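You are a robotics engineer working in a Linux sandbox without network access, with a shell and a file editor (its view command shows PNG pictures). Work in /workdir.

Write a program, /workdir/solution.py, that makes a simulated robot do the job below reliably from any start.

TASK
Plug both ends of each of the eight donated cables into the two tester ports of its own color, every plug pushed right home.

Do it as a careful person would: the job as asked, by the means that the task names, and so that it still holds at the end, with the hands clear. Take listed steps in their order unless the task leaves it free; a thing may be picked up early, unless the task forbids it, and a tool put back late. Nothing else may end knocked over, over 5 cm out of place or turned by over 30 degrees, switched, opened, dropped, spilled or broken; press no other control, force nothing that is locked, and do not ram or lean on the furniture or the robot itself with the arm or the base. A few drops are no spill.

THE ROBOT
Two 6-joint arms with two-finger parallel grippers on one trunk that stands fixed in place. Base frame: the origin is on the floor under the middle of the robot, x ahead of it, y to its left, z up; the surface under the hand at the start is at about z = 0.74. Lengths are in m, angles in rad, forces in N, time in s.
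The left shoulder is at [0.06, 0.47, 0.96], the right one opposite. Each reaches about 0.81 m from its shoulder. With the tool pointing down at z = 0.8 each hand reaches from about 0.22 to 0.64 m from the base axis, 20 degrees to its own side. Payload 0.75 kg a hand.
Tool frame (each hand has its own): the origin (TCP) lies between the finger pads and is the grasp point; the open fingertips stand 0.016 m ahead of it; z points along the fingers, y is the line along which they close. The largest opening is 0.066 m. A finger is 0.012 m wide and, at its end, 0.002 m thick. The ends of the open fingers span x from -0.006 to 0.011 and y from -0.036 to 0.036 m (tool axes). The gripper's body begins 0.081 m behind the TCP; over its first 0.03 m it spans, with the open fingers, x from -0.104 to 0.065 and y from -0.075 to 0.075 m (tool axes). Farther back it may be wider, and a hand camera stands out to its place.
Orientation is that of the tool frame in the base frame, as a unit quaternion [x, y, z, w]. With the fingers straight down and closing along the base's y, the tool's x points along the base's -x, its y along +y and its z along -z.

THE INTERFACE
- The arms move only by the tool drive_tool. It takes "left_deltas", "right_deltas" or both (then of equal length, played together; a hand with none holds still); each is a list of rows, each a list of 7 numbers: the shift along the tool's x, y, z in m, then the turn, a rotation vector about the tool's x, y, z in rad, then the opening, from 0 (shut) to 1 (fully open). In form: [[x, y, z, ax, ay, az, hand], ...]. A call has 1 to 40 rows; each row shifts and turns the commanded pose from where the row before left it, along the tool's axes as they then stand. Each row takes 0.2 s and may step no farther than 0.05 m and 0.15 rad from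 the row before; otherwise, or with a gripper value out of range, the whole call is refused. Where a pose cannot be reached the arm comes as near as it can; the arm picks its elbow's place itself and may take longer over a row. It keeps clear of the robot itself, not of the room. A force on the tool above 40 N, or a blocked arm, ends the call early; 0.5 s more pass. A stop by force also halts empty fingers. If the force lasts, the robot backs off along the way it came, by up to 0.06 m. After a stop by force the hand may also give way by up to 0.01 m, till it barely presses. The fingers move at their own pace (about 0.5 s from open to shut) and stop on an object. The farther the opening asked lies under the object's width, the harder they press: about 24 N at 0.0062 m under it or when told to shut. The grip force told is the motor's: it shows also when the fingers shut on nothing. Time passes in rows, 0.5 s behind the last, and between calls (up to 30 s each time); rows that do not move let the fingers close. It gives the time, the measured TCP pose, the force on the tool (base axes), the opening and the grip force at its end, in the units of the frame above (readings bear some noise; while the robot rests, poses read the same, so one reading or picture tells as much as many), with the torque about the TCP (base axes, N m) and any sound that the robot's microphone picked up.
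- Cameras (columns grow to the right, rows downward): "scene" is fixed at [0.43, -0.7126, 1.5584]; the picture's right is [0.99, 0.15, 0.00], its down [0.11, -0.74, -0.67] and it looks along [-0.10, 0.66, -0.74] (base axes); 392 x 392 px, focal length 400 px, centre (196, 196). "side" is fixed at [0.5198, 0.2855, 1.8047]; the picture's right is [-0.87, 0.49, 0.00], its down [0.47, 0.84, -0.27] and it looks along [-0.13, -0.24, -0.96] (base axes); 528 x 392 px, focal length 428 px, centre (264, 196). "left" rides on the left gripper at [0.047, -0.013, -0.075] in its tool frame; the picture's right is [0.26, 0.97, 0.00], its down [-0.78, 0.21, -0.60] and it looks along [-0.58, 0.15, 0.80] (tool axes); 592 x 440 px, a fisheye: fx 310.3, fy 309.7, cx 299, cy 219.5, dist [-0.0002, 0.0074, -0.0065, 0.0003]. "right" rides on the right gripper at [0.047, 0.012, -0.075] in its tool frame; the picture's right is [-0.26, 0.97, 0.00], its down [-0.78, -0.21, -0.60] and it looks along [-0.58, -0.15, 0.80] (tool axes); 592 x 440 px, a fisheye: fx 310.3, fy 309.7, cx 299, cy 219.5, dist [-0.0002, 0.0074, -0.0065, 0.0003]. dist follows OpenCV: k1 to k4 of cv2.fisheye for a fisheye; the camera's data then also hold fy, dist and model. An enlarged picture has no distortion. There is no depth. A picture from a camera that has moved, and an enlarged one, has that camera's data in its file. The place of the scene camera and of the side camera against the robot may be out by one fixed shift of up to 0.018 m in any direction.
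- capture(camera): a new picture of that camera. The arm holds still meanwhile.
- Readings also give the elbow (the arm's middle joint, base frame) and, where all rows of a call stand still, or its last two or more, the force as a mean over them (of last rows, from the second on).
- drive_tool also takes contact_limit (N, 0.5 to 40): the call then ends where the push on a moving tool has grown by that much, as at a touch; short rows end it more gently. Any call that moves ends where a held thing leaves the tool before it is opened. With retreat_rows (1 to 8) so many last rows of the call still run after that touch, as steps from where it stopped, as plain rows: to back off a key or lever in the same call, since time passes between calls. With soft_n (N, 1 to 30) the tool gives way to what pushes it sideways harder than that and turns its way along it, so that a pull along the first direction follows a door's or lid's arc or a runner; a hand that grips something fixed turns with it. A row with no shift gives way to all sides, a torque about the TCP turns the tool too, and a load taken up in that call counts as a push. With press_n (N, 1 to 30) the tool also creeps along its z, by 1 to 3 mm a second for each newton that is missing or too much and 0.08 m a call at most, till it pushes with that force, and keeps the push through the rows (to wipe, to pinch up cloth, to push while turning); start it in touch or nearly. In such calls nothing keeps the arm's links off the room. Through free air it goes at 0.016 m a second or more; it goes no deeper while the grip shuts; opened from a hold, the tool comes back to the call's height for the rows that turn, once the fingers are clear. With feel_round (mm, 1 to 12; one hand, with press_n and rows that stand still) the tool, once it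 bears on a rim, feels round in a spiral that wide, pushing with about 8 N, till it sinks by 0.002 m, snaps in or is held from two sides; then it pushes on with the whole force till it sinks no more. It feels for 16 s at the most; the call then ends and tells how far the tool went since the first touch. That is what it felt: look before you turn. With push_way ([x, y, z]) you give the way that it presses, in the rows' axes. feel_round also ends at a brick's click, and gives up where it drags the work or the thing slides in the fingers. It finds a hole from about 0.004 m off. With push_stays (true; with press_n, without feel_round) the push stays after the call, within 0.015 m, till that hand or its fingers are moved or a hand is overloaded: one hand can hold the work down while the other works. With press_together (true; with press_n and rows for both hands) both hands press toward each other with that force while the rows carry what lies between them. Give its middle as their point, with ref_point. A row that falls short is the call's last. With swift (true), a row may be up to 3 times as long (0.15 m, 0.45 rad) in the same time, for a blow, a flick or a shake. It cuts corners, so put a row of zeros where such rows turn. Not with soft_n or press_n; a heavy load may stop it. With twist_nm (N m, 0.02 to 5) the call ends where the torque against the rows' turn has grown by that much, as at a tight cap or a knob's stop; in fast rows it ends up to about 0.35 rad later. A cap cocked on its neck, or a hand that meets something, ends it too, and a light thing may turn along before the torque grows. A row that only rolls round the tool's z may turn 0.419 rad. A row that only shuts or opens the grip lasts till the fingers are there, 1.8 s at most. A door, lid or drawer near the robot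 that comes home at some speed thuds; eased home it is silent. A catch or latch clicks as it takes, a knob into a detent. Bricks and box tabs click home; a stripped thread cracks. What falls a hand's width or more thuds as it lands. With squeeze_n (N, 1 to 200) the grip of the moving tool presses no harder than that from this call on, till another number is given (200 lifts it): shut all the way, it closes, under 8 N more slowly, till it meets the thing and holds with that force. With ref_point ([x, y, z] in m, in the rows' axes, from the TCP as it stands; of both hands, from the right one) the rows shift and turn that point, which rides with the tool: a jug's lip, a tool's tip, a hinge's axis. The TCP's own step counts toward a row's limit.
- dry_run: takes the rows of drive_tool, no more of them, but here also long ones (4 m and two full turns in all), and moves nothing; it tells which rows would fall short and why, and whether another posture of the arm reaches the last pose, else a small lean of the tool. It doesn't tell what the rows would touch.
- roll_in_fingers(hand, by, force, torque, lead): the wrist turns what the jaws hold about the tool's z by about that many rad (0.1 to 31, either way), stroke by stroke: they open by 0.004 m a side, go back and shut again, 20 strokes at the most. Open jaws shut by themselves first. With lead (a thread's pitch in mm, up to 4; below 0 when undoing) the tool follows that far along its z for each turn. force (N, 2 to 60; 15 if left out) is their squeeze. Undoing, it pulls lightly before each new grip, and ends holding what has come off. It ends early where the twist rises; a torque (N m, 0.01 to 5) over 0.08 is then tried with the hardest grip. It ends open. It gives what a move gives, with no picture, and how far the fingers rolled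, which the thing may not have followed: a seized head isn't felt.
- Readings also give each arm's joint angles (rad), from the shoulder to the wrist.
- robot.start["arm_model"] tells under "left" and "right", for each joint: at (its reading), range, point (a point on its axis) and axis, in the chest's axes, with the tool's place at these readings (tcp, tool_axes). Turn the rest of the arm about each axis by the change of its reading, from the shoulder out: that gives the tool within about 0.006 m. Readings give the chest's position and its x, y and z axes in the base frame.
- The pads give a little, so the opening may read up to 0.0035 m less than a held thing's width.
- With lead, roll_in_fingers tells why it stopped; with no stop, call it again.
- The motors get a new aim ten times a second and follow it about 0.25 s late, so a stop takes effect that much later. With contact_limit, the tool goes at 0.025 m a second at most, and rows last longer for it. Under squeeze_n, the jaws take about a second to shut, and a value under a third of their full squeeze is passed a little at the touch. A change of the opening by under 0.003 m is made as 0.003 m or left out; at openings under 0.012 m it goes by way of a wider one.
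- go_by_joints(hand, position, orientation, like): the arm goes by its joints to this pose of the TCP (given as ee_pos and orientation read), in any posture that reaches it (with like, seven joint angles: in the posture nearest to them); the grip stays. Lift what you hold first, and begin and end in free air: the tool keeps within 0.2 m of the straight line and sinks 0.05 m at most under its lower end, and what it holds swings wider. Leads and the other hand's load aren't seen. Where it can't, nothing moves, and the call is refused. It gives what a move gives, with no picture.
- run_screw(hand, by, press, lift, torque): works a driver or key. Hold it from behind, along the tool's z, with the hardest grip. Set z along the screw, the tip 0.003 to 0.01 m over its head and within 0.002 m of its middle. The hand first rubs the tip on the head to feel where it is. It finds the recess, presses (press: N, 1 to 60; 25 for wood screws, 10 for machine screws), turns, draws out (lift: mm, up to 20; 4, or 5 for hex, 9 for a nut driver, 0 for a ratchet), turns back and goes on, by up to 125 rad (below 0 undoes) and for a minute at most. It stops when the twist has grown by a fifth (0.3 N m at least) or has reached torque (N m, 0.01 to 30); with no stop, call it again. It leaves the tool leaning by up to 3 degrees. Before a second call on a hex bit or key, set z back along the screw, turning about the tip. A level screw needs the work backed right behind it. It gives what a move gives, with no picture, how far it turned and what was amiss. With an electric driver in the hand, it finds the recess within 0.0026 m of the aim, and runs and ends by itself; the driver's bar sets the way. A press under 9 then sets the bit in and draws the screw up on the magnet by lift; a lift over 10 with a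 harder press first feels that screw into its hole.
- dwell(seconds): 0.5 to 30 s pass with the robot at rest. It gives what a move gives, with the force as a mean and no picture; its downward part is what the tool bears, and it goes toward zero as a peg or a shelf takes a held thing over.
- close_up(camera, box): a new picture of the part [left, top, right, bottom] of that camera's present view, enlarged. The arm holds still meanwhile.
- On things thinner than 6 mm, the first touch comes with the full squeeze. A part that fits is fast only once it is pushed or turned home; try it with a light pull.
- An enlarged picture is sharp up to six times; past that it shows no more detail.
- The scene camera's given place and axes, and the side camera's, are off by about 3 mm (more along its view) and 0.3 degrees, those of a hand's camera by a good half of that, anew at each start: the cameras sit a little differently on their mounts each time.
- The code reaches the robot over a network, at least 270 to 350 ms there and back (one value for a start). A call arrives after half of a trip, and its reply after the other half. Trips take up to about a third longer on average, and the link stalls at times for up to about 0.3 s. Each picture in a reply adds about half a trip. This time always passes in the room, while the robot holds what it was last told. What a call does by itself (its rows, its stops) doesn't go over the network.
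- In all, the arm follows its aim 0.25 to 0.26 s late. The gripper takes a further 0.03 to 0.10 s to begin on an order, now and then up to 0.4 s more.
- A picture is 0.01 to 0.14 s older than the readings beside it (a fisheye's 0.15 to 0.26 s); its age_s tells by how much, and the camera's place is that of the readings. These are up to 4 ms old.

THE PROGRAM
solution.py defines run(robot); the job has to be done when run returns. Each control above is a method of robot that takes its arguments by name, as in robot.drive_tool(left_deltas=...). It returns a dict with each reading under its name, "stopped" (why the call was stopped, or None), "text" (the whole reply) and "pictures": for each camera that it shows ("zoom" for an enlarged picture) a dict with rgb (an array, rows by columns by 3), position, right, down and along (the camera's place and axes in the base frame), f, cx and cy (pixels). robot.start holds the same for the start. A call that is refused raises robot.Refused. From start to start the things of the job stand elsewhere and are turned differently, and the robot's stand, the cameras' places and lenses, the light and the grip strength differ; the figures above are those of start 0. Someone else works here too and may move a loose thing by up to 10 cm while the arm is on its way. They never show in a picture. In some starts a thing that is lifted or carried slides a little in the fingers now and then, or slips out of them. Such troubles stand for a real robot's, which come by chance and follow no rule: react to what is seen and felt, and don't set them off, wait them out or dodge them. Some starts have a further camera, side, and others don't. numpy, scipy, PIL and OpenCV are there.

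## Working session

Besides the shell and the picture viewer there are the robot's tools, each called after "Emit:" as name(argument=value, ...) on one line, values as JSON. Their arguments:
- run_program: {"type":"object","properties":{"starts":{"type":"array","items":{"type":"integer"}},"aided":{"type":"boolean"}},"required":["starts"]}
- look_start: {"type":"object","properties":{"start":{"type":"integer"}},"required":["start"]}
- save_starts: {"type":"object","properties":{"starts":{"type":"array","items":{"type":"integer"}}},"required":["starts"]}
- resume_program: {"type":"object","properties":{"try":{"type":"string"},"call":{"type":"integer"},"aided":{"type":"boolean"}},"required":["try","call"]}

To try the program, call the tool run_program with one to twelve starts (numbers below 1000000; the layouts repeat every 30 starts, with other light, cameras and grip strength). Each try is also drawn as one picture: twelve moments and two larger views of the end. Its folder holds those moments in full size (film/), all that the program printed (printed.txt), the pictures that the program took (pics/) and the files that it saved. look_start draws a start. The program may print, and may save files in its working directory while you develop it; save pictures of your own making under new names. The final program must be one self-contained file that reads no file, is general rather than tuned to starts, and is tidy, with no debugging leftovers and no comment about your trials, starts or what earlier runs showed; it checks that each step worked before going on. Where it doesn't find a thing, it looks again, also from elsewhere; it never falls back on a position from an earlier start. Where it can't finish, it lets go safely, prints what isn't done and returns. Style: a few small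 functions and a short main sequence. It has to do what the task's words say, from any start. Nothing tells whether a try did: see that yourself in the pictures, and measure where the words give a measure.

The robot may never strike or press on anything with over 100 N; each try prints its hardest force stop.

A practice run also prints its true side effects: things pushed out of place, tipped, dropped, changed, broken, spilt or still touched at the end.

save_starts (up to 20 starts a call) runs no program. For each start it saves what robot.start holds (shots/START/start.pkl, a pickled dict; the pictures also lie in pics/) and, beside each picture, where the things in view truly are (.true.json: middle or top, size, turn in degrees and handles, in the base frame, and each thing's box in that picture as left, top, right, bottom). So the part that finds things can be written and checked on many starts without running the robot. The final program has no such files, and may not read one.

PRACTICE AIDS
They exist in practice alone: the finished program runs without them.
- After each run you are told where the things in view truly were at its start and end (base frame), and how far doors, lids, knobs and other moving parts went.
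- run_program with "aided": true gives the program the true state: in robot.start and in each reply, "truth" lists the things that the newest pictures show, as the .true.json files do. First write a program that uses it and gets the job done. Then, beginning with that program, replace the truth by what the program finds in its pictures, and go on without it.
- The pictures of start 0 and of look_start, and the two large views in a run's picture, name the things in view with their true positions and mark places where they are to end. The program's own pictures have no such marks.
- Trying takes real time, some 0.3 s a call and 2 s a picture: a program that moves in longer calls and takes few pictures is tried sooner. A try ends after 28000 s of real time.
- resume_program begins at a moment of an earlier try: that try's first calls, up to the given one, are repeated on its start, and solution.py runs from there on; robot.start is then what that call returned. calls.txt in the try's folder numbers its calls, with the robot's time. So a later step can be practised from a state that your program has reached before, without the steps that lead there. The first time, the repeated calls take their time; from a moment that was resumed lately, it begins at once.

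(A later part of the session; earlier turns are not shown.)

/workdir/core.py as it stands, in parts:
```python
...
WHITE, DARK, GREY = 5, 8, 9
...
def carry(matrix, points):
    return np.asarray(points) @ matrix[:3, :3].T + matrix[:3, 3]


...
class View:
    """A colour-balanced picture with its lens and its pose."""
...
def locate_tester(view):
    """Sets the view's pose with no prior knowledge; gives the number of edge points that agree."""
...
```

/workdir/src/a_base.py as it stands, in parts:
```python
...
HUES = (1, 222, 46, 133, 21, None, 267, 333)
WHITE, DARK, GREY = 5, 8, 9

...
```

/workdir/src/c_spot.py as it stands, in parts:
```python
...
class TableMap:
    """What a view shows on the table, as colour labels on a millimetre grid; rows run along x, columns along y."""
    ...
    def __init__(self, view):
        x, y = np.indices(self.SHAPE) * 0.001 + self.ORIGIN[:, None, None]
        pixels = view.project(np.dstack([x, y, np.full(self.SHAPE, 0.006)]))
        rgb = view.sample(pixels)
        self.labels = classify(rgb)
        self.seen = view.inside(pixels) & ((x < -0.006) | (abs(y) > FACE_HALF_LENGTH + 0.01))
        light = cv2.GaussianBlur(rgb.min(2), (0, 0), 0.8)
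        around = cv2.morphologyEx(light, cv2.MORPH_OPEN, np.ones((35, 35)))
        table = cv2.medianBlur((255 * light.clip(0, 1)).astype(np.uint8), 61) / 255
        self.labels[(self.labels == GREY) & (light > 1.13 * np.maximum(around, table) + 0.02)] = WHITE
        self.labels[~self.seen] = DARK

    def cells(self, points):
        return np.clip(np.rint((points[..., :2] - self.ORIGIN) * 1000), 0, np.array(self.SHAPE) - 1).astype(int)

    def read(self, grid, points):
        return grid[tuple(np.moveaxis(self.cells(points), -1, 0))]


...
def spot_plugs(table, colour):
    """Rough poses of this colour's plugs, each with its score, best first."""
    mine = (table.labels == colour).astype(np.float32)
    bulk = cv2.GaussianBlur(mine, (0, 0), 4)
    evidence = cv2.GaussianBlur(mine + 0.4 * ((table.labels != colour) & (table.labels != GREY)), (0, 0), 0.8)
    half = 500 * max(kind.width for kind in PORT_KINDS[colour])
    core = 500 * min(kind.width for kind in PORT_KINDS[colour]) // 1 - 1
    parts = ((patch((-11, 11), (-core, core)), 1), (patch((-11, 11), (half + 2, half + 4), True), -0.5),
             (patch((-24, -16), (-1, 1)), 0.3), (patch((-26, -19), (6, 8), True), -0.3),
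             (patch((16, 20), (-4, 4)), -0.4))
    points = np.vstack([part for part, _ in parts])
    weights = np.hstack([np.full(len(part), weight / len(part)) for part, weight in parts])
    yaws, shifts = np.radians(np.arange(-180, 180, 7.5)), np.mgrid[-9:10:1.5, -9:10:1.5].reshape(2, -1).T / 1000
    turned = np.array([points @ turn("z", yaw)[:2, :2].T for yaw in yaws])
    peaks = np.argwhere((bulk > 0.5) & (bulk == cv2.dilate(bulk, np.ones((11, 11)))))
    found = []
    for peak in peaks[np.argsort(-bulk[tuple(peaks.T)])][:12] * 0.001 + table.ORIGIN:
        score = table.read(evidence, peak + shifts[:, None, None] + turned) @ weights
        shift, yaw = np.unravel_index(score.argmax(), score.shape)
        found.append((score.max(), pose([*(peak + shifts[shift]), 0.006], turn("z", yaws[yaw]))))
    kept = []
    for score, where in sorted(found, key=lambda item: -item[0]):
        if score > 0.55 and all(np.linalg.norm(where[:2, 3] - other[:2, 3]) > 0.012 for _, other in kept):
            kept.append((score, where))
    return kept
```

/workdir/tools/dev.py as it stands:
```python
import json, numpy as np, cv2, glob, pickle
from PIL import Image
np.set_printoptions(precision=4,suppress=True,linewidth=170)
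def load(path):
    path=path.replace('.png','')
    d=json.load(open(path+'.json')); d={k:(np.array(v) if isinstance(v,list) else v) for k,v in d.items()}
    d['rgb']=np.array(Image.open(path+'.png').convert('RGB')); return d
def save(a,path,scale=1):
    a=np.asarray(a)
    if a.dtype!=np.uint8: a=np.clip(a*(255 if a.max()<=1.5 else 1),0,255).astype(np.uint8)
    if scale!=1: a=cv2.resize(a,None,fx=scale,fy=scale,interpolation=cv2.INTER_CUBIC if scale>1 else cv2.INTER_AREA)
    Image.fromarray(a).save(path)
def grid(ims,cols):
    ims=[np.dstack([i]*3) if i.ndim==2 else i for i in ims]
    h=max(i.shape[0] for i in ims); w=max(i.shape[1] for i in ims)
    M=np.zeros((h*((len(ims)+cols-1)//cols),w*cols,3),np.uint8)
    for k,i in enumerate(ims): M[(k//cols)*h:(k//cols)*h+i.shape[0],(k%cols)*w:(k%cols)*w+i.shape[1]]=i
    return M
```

```bash
cd /workdir; cat tools/build.sh; ls runs/016_start2/pics | head -8; head -12 runs/016_start2/calls.txt | cut -c1-200; python3 - <<'E'
import pickle
st=pickle.load(open('/workdir/shots/0/start.pkl','rb'))
print(st.keys()); print(st['text'][:1500])
E
```

```text
#!/bin/bash
cd /workdir; cat src/[a-y]_*.py > core.py
000_left.json
000_left.png
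000_right.json
000_right.png
000_scene.json
000_scene.png
000_side.json
000_side.png
1 4.0 s drive_tool
2 6.6 s drive_tool
3 6.9 s capture
4 10.1 s drive_tool
5 10.3 s capture
6 13.5 s drive_tool
7 13.8 s capture
8 17.4 s drive_tool
9 17.7 s capture
10 21.5 s drive_tool
11 21.8 s capture
12 24.9 s drive_tool
dict_keys(['stopped', 'text', 'time_s', 'left_ee_pos', 'left_orientation', 'left_force', 'left_torque', 'left_width', 'left_grasp_force', 'left_joint angles', 'left_elbow', 'right_ee_pos', 'right_orientation', 'right_force', 'right_torque', 'right_width', 'right_grasp_force', 'right_joint angles', 'right_elbow', 'chest position', 'chest axes', 'pictures', 'arm_model'])
time_s: 0.0
left_ee_pos: [0.2767, 0.0844, 1.0698]
left_orientation: [0.003, 1.0, 0.01, -0.006]
left_force: [-0.8, 1.1, 0.6]
left_torque: [0.01, 0.01, -0.02]
left_width: 0.0659
left_grasp_force: 0.0
left_joint angles: [1.058, 0.318, 0.0, 1.11, 0.002, 1.738, 1.054]
left_elbow: [0.1341, 0.3389, 1.2261]
right_ee_pos: [0.3045, -0.1791, 1.0747]
right_orientation: [-0.003, 1.0, -0.007, -0.007]
right_force: [0.3, 0.4, 0.5]
right_torque: [-0.03, 0.02, 0.0]
right_width: 0.0659
right_grasp_force: 0.2
right_joint angles: [0.871, 0.086, 0.0, 1.417, 0.002, 1.66, 0.866]
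right_elbow: [0.115, -0.405, 1.2538]
chest position: [-0.0001, -0.0, 0.9601]
chest axes: [[1.0, 0.0, 0.0], [0.0, 1.0, 0.0], [0.0, 0.0, 1.0]]
```

```bash
cd /workdir; python3 - <<'E'
import re
s=open('src/c_spot.py').read()
old=s[s.index("        light = cv2.GaussianBlur"):s.index("        self.labels[~self.seen] = DARK")]
new='''        light = cv2.GaussianBlur(rgb.min(2), (0, 0), 0.7)
        plain = ndimage.binary_erosion((self.labels == GREY) & self.seen, iterations=2)
        unshaded = cv2.morphologyEx(np.where(plain, light, 1), cv2.MORPH_CLOSE, np.ones((9, 9)))
        table = cv2.morphologyEx(unshaded, cv2.MORPH_OPEN, np.ones((41, 41)))
        self.labels[(self.labels == GREY) & (light > 1.13 * table + 0.01)] = WHITE
'''
open('src/c_spot.py','w').write(s.replace(old,new))
E
bash tools/build.sh; cat > tools/t_spot.py <<'E'
import sys; sys.path[:0]=['/workdir','/workdir/tools']
from exp import *
from dev import *
PAL=np.array([(255,0,0),(0,80,255),(255,230,0),(0,200,0),(255,140,0),(255,255,255),(150,0,220),(255,150,200),(0,0,0),(100,100,100)],np.uint8)
def draw(t,cols=range(8)):
    im=PAL[t.labels].copy()
    for c in cols:
        for sc,w in spot_plugs(t,c):
            if sc<0.8: continue
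            a,b=t.cells(w[:3,3])[::-1],t.cells(carry(w,[0.03,0,0]))[::-1]
            cv2.line(im,tuple(map(int,a)),tuple(map(int,b)),(0,255,255) if sc>1 else (0,120,120),1)
    return im[::-1,::-1]
if __name__=='__main__':
  ims=[]
  for s in range(30):
    v=View(load('shots/%d/pics/000_right.png'%s)); locate_tester(v); t=TableMap(v)
    print(s,[round(float(sc),2) for sc,w in spot_plugs(t,5)],[round(float(sc),2) for sc,w in spot_plugs(t,7)],end=' | ')
    ims.append(draw(t,(5,7))[20:360,450:950])
  save(grid(ims[:12],3),'v/a.png')
E
python3 tools/t_spot.py
```

```text
0 [1.25, 1.24] [1.26, 1.23, 0.74, 0.71, 0.7, 0.69, 0.66] | 1 [1.23, 1.17] [1.26, 1.2, 0.8, 0.77, 0.75, 0.75, 0.72, 0.71, 0.71, 0.7, 0.67] | 2 [1.26, 1.21] [1.25, 1.2, 0.78, 0.73, 0.71, 0.7, 0.7, 0.69, 0.68, 0.66, 0.59] | 3 [1.26, 1.26] [1.26, 1.14, 0.75, 0.74, 0.74, 0.74, 0.71, 0.66] | 4 [1.26, 1.24, 0.93, 0.92, 0.82, 0.79, 0.74] [1.22, 1.05, 0.81, 0.8, 0.75, 0.75, 0.73, 0.73, 0.72, 0.72] | 5 [1.27, 1.16, 0.87] [1.24, 1.2, 0.75, 0.74, 0.74, 0.71, 0.71, 0.71, 0.67, 0.65, 0.65] | 6 [1.03, 0.71, 0.71, 0.69] [1.28, 0.89, 0.82, 0.8, 0.78, 0.72, 0.71, 0.7, 0.69] | 7 [1.26, 1.21] [1.24, 1.16, 0.79, 0.78, 0.77, 0.75, 0.73, 0.73, 0.71, 0.7, 0.69] | 8 [1.24, 1.24] [1.26, 1.13, 0.85, 0.84, 0.81, 0.79, 0.77, 0.76, 0.75, 0.73, 0.73] | 9 [1.25, 1.25] [1.27, 1.24, 0.77, 0.76, 0.76, 0.73, 0.72, 0.71, 0.71, 0.69, 0.68] | 10 [1.25, 1.14, 0.84, 0.78, 0.73] [1.24, 1.13, 0.77, 0.76, 0.73, 0.71, 0.71, 0.7, 0.69] | 11 [1.25, 1.24] [1.26, 1.24, 0.78, 0.77, 0.73, 0.71, 0.71, 0.7, 0.67] | 12 [1.2, 1.17, 0.87] [1.24, 1.12, 0.81, 0.79, 0.78, 0.76, 0.74, 0.74, 0.73, 0.7] | 13 [1.27, 1.24] [1.26, 1.2, 0.72, 0.71, 0.64, 0.57] | 14 [1.25, 1.23, 0.86, 0.84, 0.64, 0.58] [1.1, 1.09, 0.87, 0.83, 0.82, 0.76, 0.75, 0.74, 0.71] | 15 [1.26, 1.23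] [1.24, 1.15, 0.8, 0.79, 0.77, 0.76, 0.75, 0.75, 0.75, 0.73, 0.73, 0.72] | 16 [1.27, 1.26, 0.56] [1.29, 1.23, 0.79, 0.79, 0.78, 0.74, 0.71, 0.69, 0.68] | 17 [1.26, 1.22, 0.67] [1.21, 1.13, 0.76, 0.74, 0.74, 0.72, 0.72, 0.72] | 18 [1.27, 1.25] [1.25, 1.12, 0.76, 0.72, 0.7, 0.67, 0.66, 0.66] | 19 [1.24, 1.24, 0.82, 0.68, 0.64, 0.61] [1.25, 1.09, 0.82, 0.81, 0.75, 0.75, 0.75, 0.72] | 20 [1.26, 1.25] [1.24, 1.16, 0.75, 0.75, 0.74, 0.74, 0.7, 0.69, 0.68, 0.68, 0.67, 0.65] | 21 [1.25, 1.24, 0.87, 0.69, 0.6] [1.28, 1.17, 0.78, 0.77, 0.75, 0.74, 0.72, 0.72, 0.72, 0.69] | 22 [1.18, 1.09] [1.24, 1.07, 0.83, 0.82, 0.79, 0.77, 0.64] | 23 [1.23, 1.23] [1.15, 1.15, 0.72, 0.69, 0.69, 0.68, 0.68, 0.67, 0.66, 0.66, 0.57] | 24 [1.25, 1.23, 0.64] [1.28, 1.18, 0.75, 0.75, 0.74, 0.73, 0.73, 0.69, 0.67] | 25 [1.19, 1.16] [1.19, 1.15, 0.84, 0.72, 0.71, 0.69, 0.69, 0.66, 0.66] | 26 [1.27, 1.24] [1.25, 1.11, 0.82, 0.75, 0.75, 0.72, 0.69, 0.68] | 27 [1.26, 0.83] [1.19, 1.12, 0.69, 0.68, 0.63, 0.6] | 28 [1.24, 1.23, 0.95, 0.91] [1.28, 1.2, 0.71] | 29 [1.25, 1.16, 1.01, 0.91, 0.79] [1.26, 1.21, 0.75, 0.74, 0.74, 0.71, 0.71, 0.7, 0.7, 0.69, 0.67] | 
```

View /workdir/v/a.png

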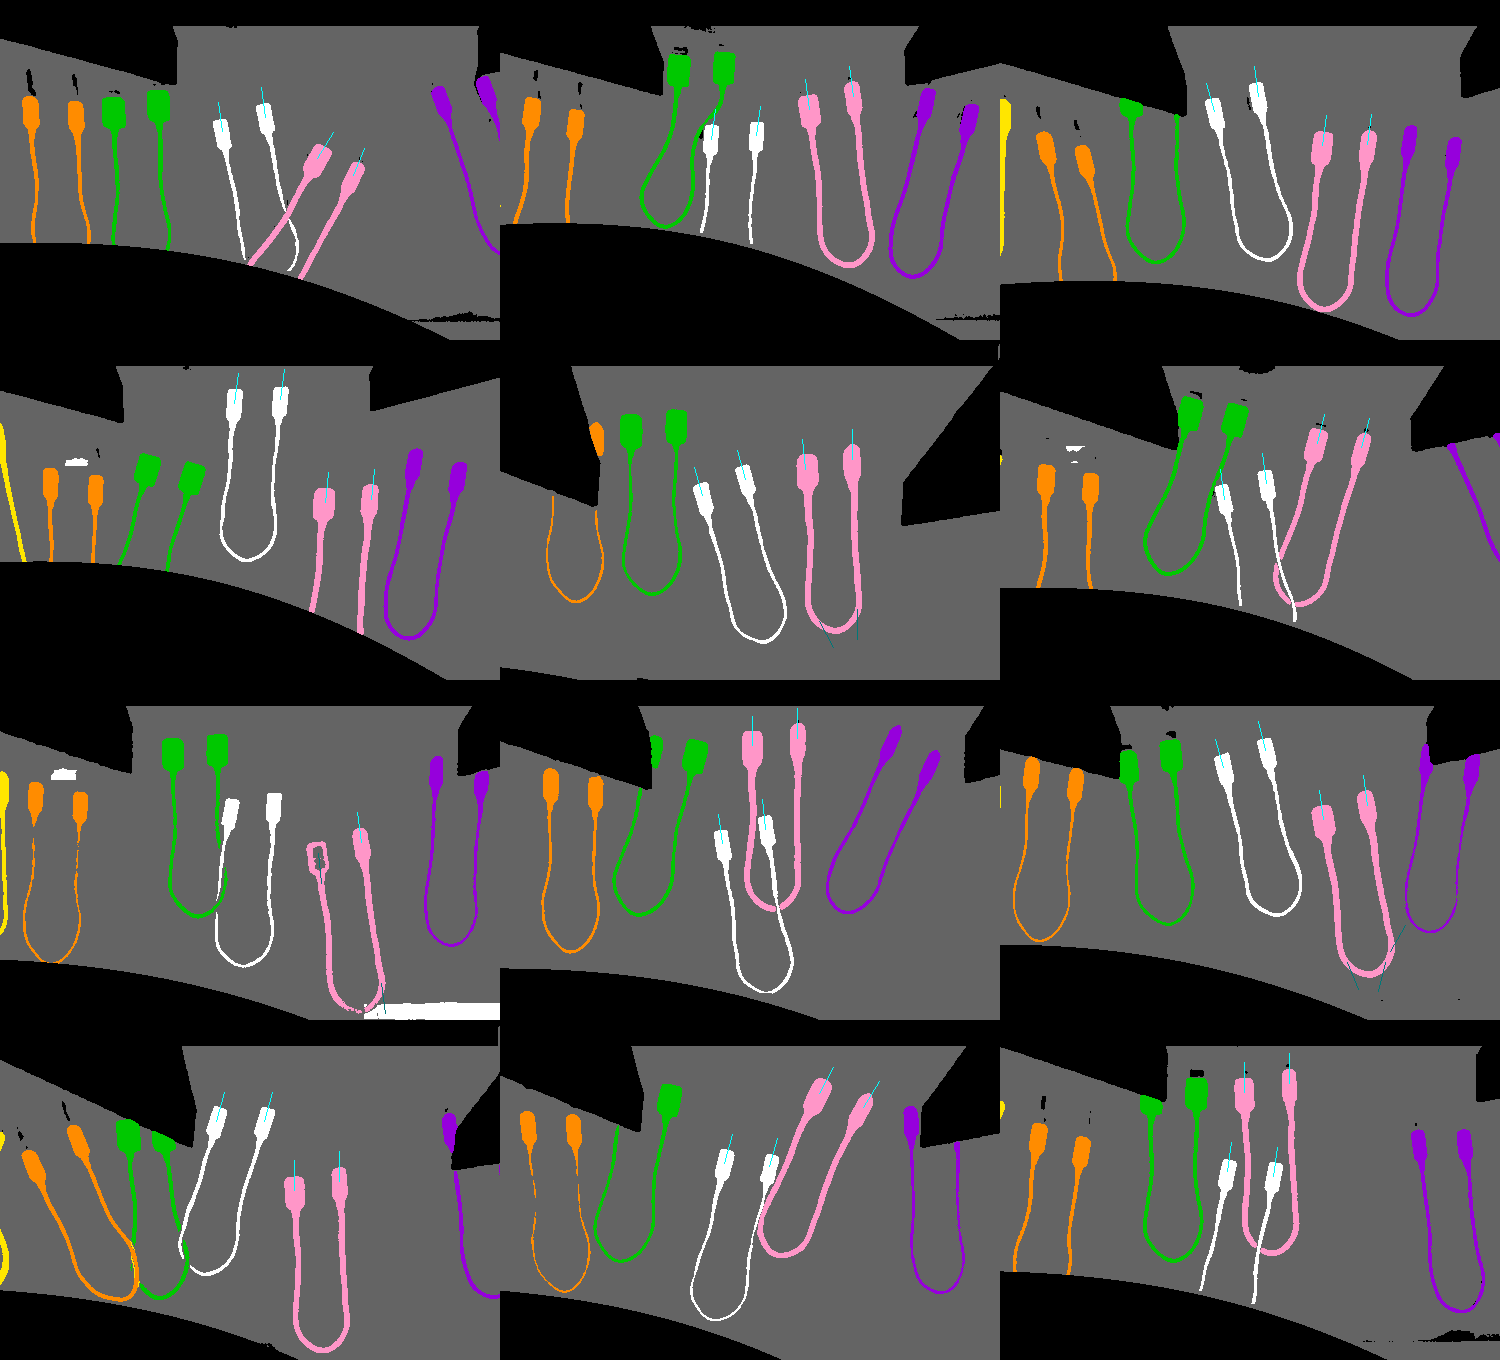

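```bash
cd /workdir; python3 - <<'E'
s=open('src/c_spot.py').read()
s=s.replace('''        self.labels[~self.seen] = DARK
''','''        chroma = np.ptp(rgb, axis=2)
        self.labels[(self.labels == PINK) & (chroma < 0.5 * cv2.dilate(chroma, np.ones((5, 5))))] = GREY
        self.labels[~self.seen] = DARK
        self.things = self.labels < DARK
''')
s=s.replace('''    mine = (table.labels == colour).astype(np.float32)
    bulk = cv2.GaussianBlur(mine, (0, 0), 4)
''','''    gaps = ndimage.label(table.labels != colour)[0]
    mine = ((gaps == 0) | (np.bincount(gaps.ravel()) < 400)[gaps]).astype(np.float32)
    bulk = cv2.GaussianBlur(mine, (0, 0), 4)
''')
s=s.replace("mine + 0.4 * ((table.labels != colour) & (table.labels != GREY))","np.maximum(mine, 0.4 * (table.labels != GREY), dtype=np.float32)")
s=s.replace('''    found = []
    for peak in peaks[np.argsort(-bulk[tuple(peaks.T)])][:12] * 0.001 + table.ORIGIN:''','''    lumpy = bulk - cv2.GaussianBlur(mine, (0, 0), 14)
    found = []
    for peak in peaks[np.argsort(-lumpy[tuple(peaks.T)])][:10] * 0.001 + table.ORIGIN:''')
s=s.replace("if score > 0.55 and","if score > 0.75 and")
open('src/c_spot.py','w').write(s)
s=open('src/a_base.py').read()
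s=s.replace("WHITE, DARK, GREY = 5, 8, 9","WHITE, PINK, DARK, GREY = 5, 7, 8, 9")
open('src/a_base.py','w').write(s)
E
bash tools/build.sh; time python3 tools/t_spot.py
```

```text
0 [1.25, 1.24] [1.29, 1.25] | 1 [1.23, 1.17] [1.28, 1.27] | 2 [1.26, 1.21] [1.27, 1.26] | 3 [1.26, 1.26] [1.28, 1.23] | 4 [1.26, 1.24, 0.87, 0.82, 0.79] [1.25, 1.13, 0.78] | 5 [1.27, 1.16, 0.98] [1.24, 1.22] | 6 [1.25, 1.21, 1.03, 0.76] [1.28, 1.22, 0.76] | 7 [1.26, 1.23] [1.27, 1.26] | 8 [1.24, 1.24] [1.27, 1.24, 0.81, 0.77] | 9 [1.25, 1.25] [1.28, 1.28] | 10 [1.25, 1.16, 0.84, 0.78] [1.27, 1.25] | 11 [1.25, 1.24] [1.28, 1.25] | 12 [1.2, 1.17, 0.87] [1.27, 1.23] | 13 [1.27, 1.24] [1.29, 1.18] | 14 [1.25, 1.23, 0.86, 0.84] [1.23, 1.11, 0.82, 0.78] | 15 [1.26, 1.23] [1.26, 1.22] | 16 [1.27, 1.26] [1.3, 1.28] | 17 [1.26, 1.22] [1.24, 1.23, 0.8, 0.77] | 18 [1.27, 1.25] [1.24, 1.18] | 19 [1.24, 1.24, 0.82] [1.27, 1.2] | 20 [1.26, 1.25] [1.26, 1.25] | 21 [1.25, 1.24, 0.84] [1.29, 1.26] | 22 [1.18, 1.09] [1.26, 1.13, 0.77, 0.77] | 23 [1.23, 1.23] [1.15, 1.14] | 24 [1.25, 1.23] [1.27, 1.27] | 25 [1.19, 1.16] [1.2, 1.18, 0.82] | 26 [1.27, 1.24] [1.27, 1.19] | 27 [1.26, 0.84] [1.17, 1.15] | 28 [1.24, 1.23, 0.95, 0.91] [1.27, 1.27] | 29 [1.25, 1.16, 1.01, 0.91, 0.79] [1.28, 1.25] | 
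real	0m38.816s
user	0m36.697s
sys	0m2.391s
```

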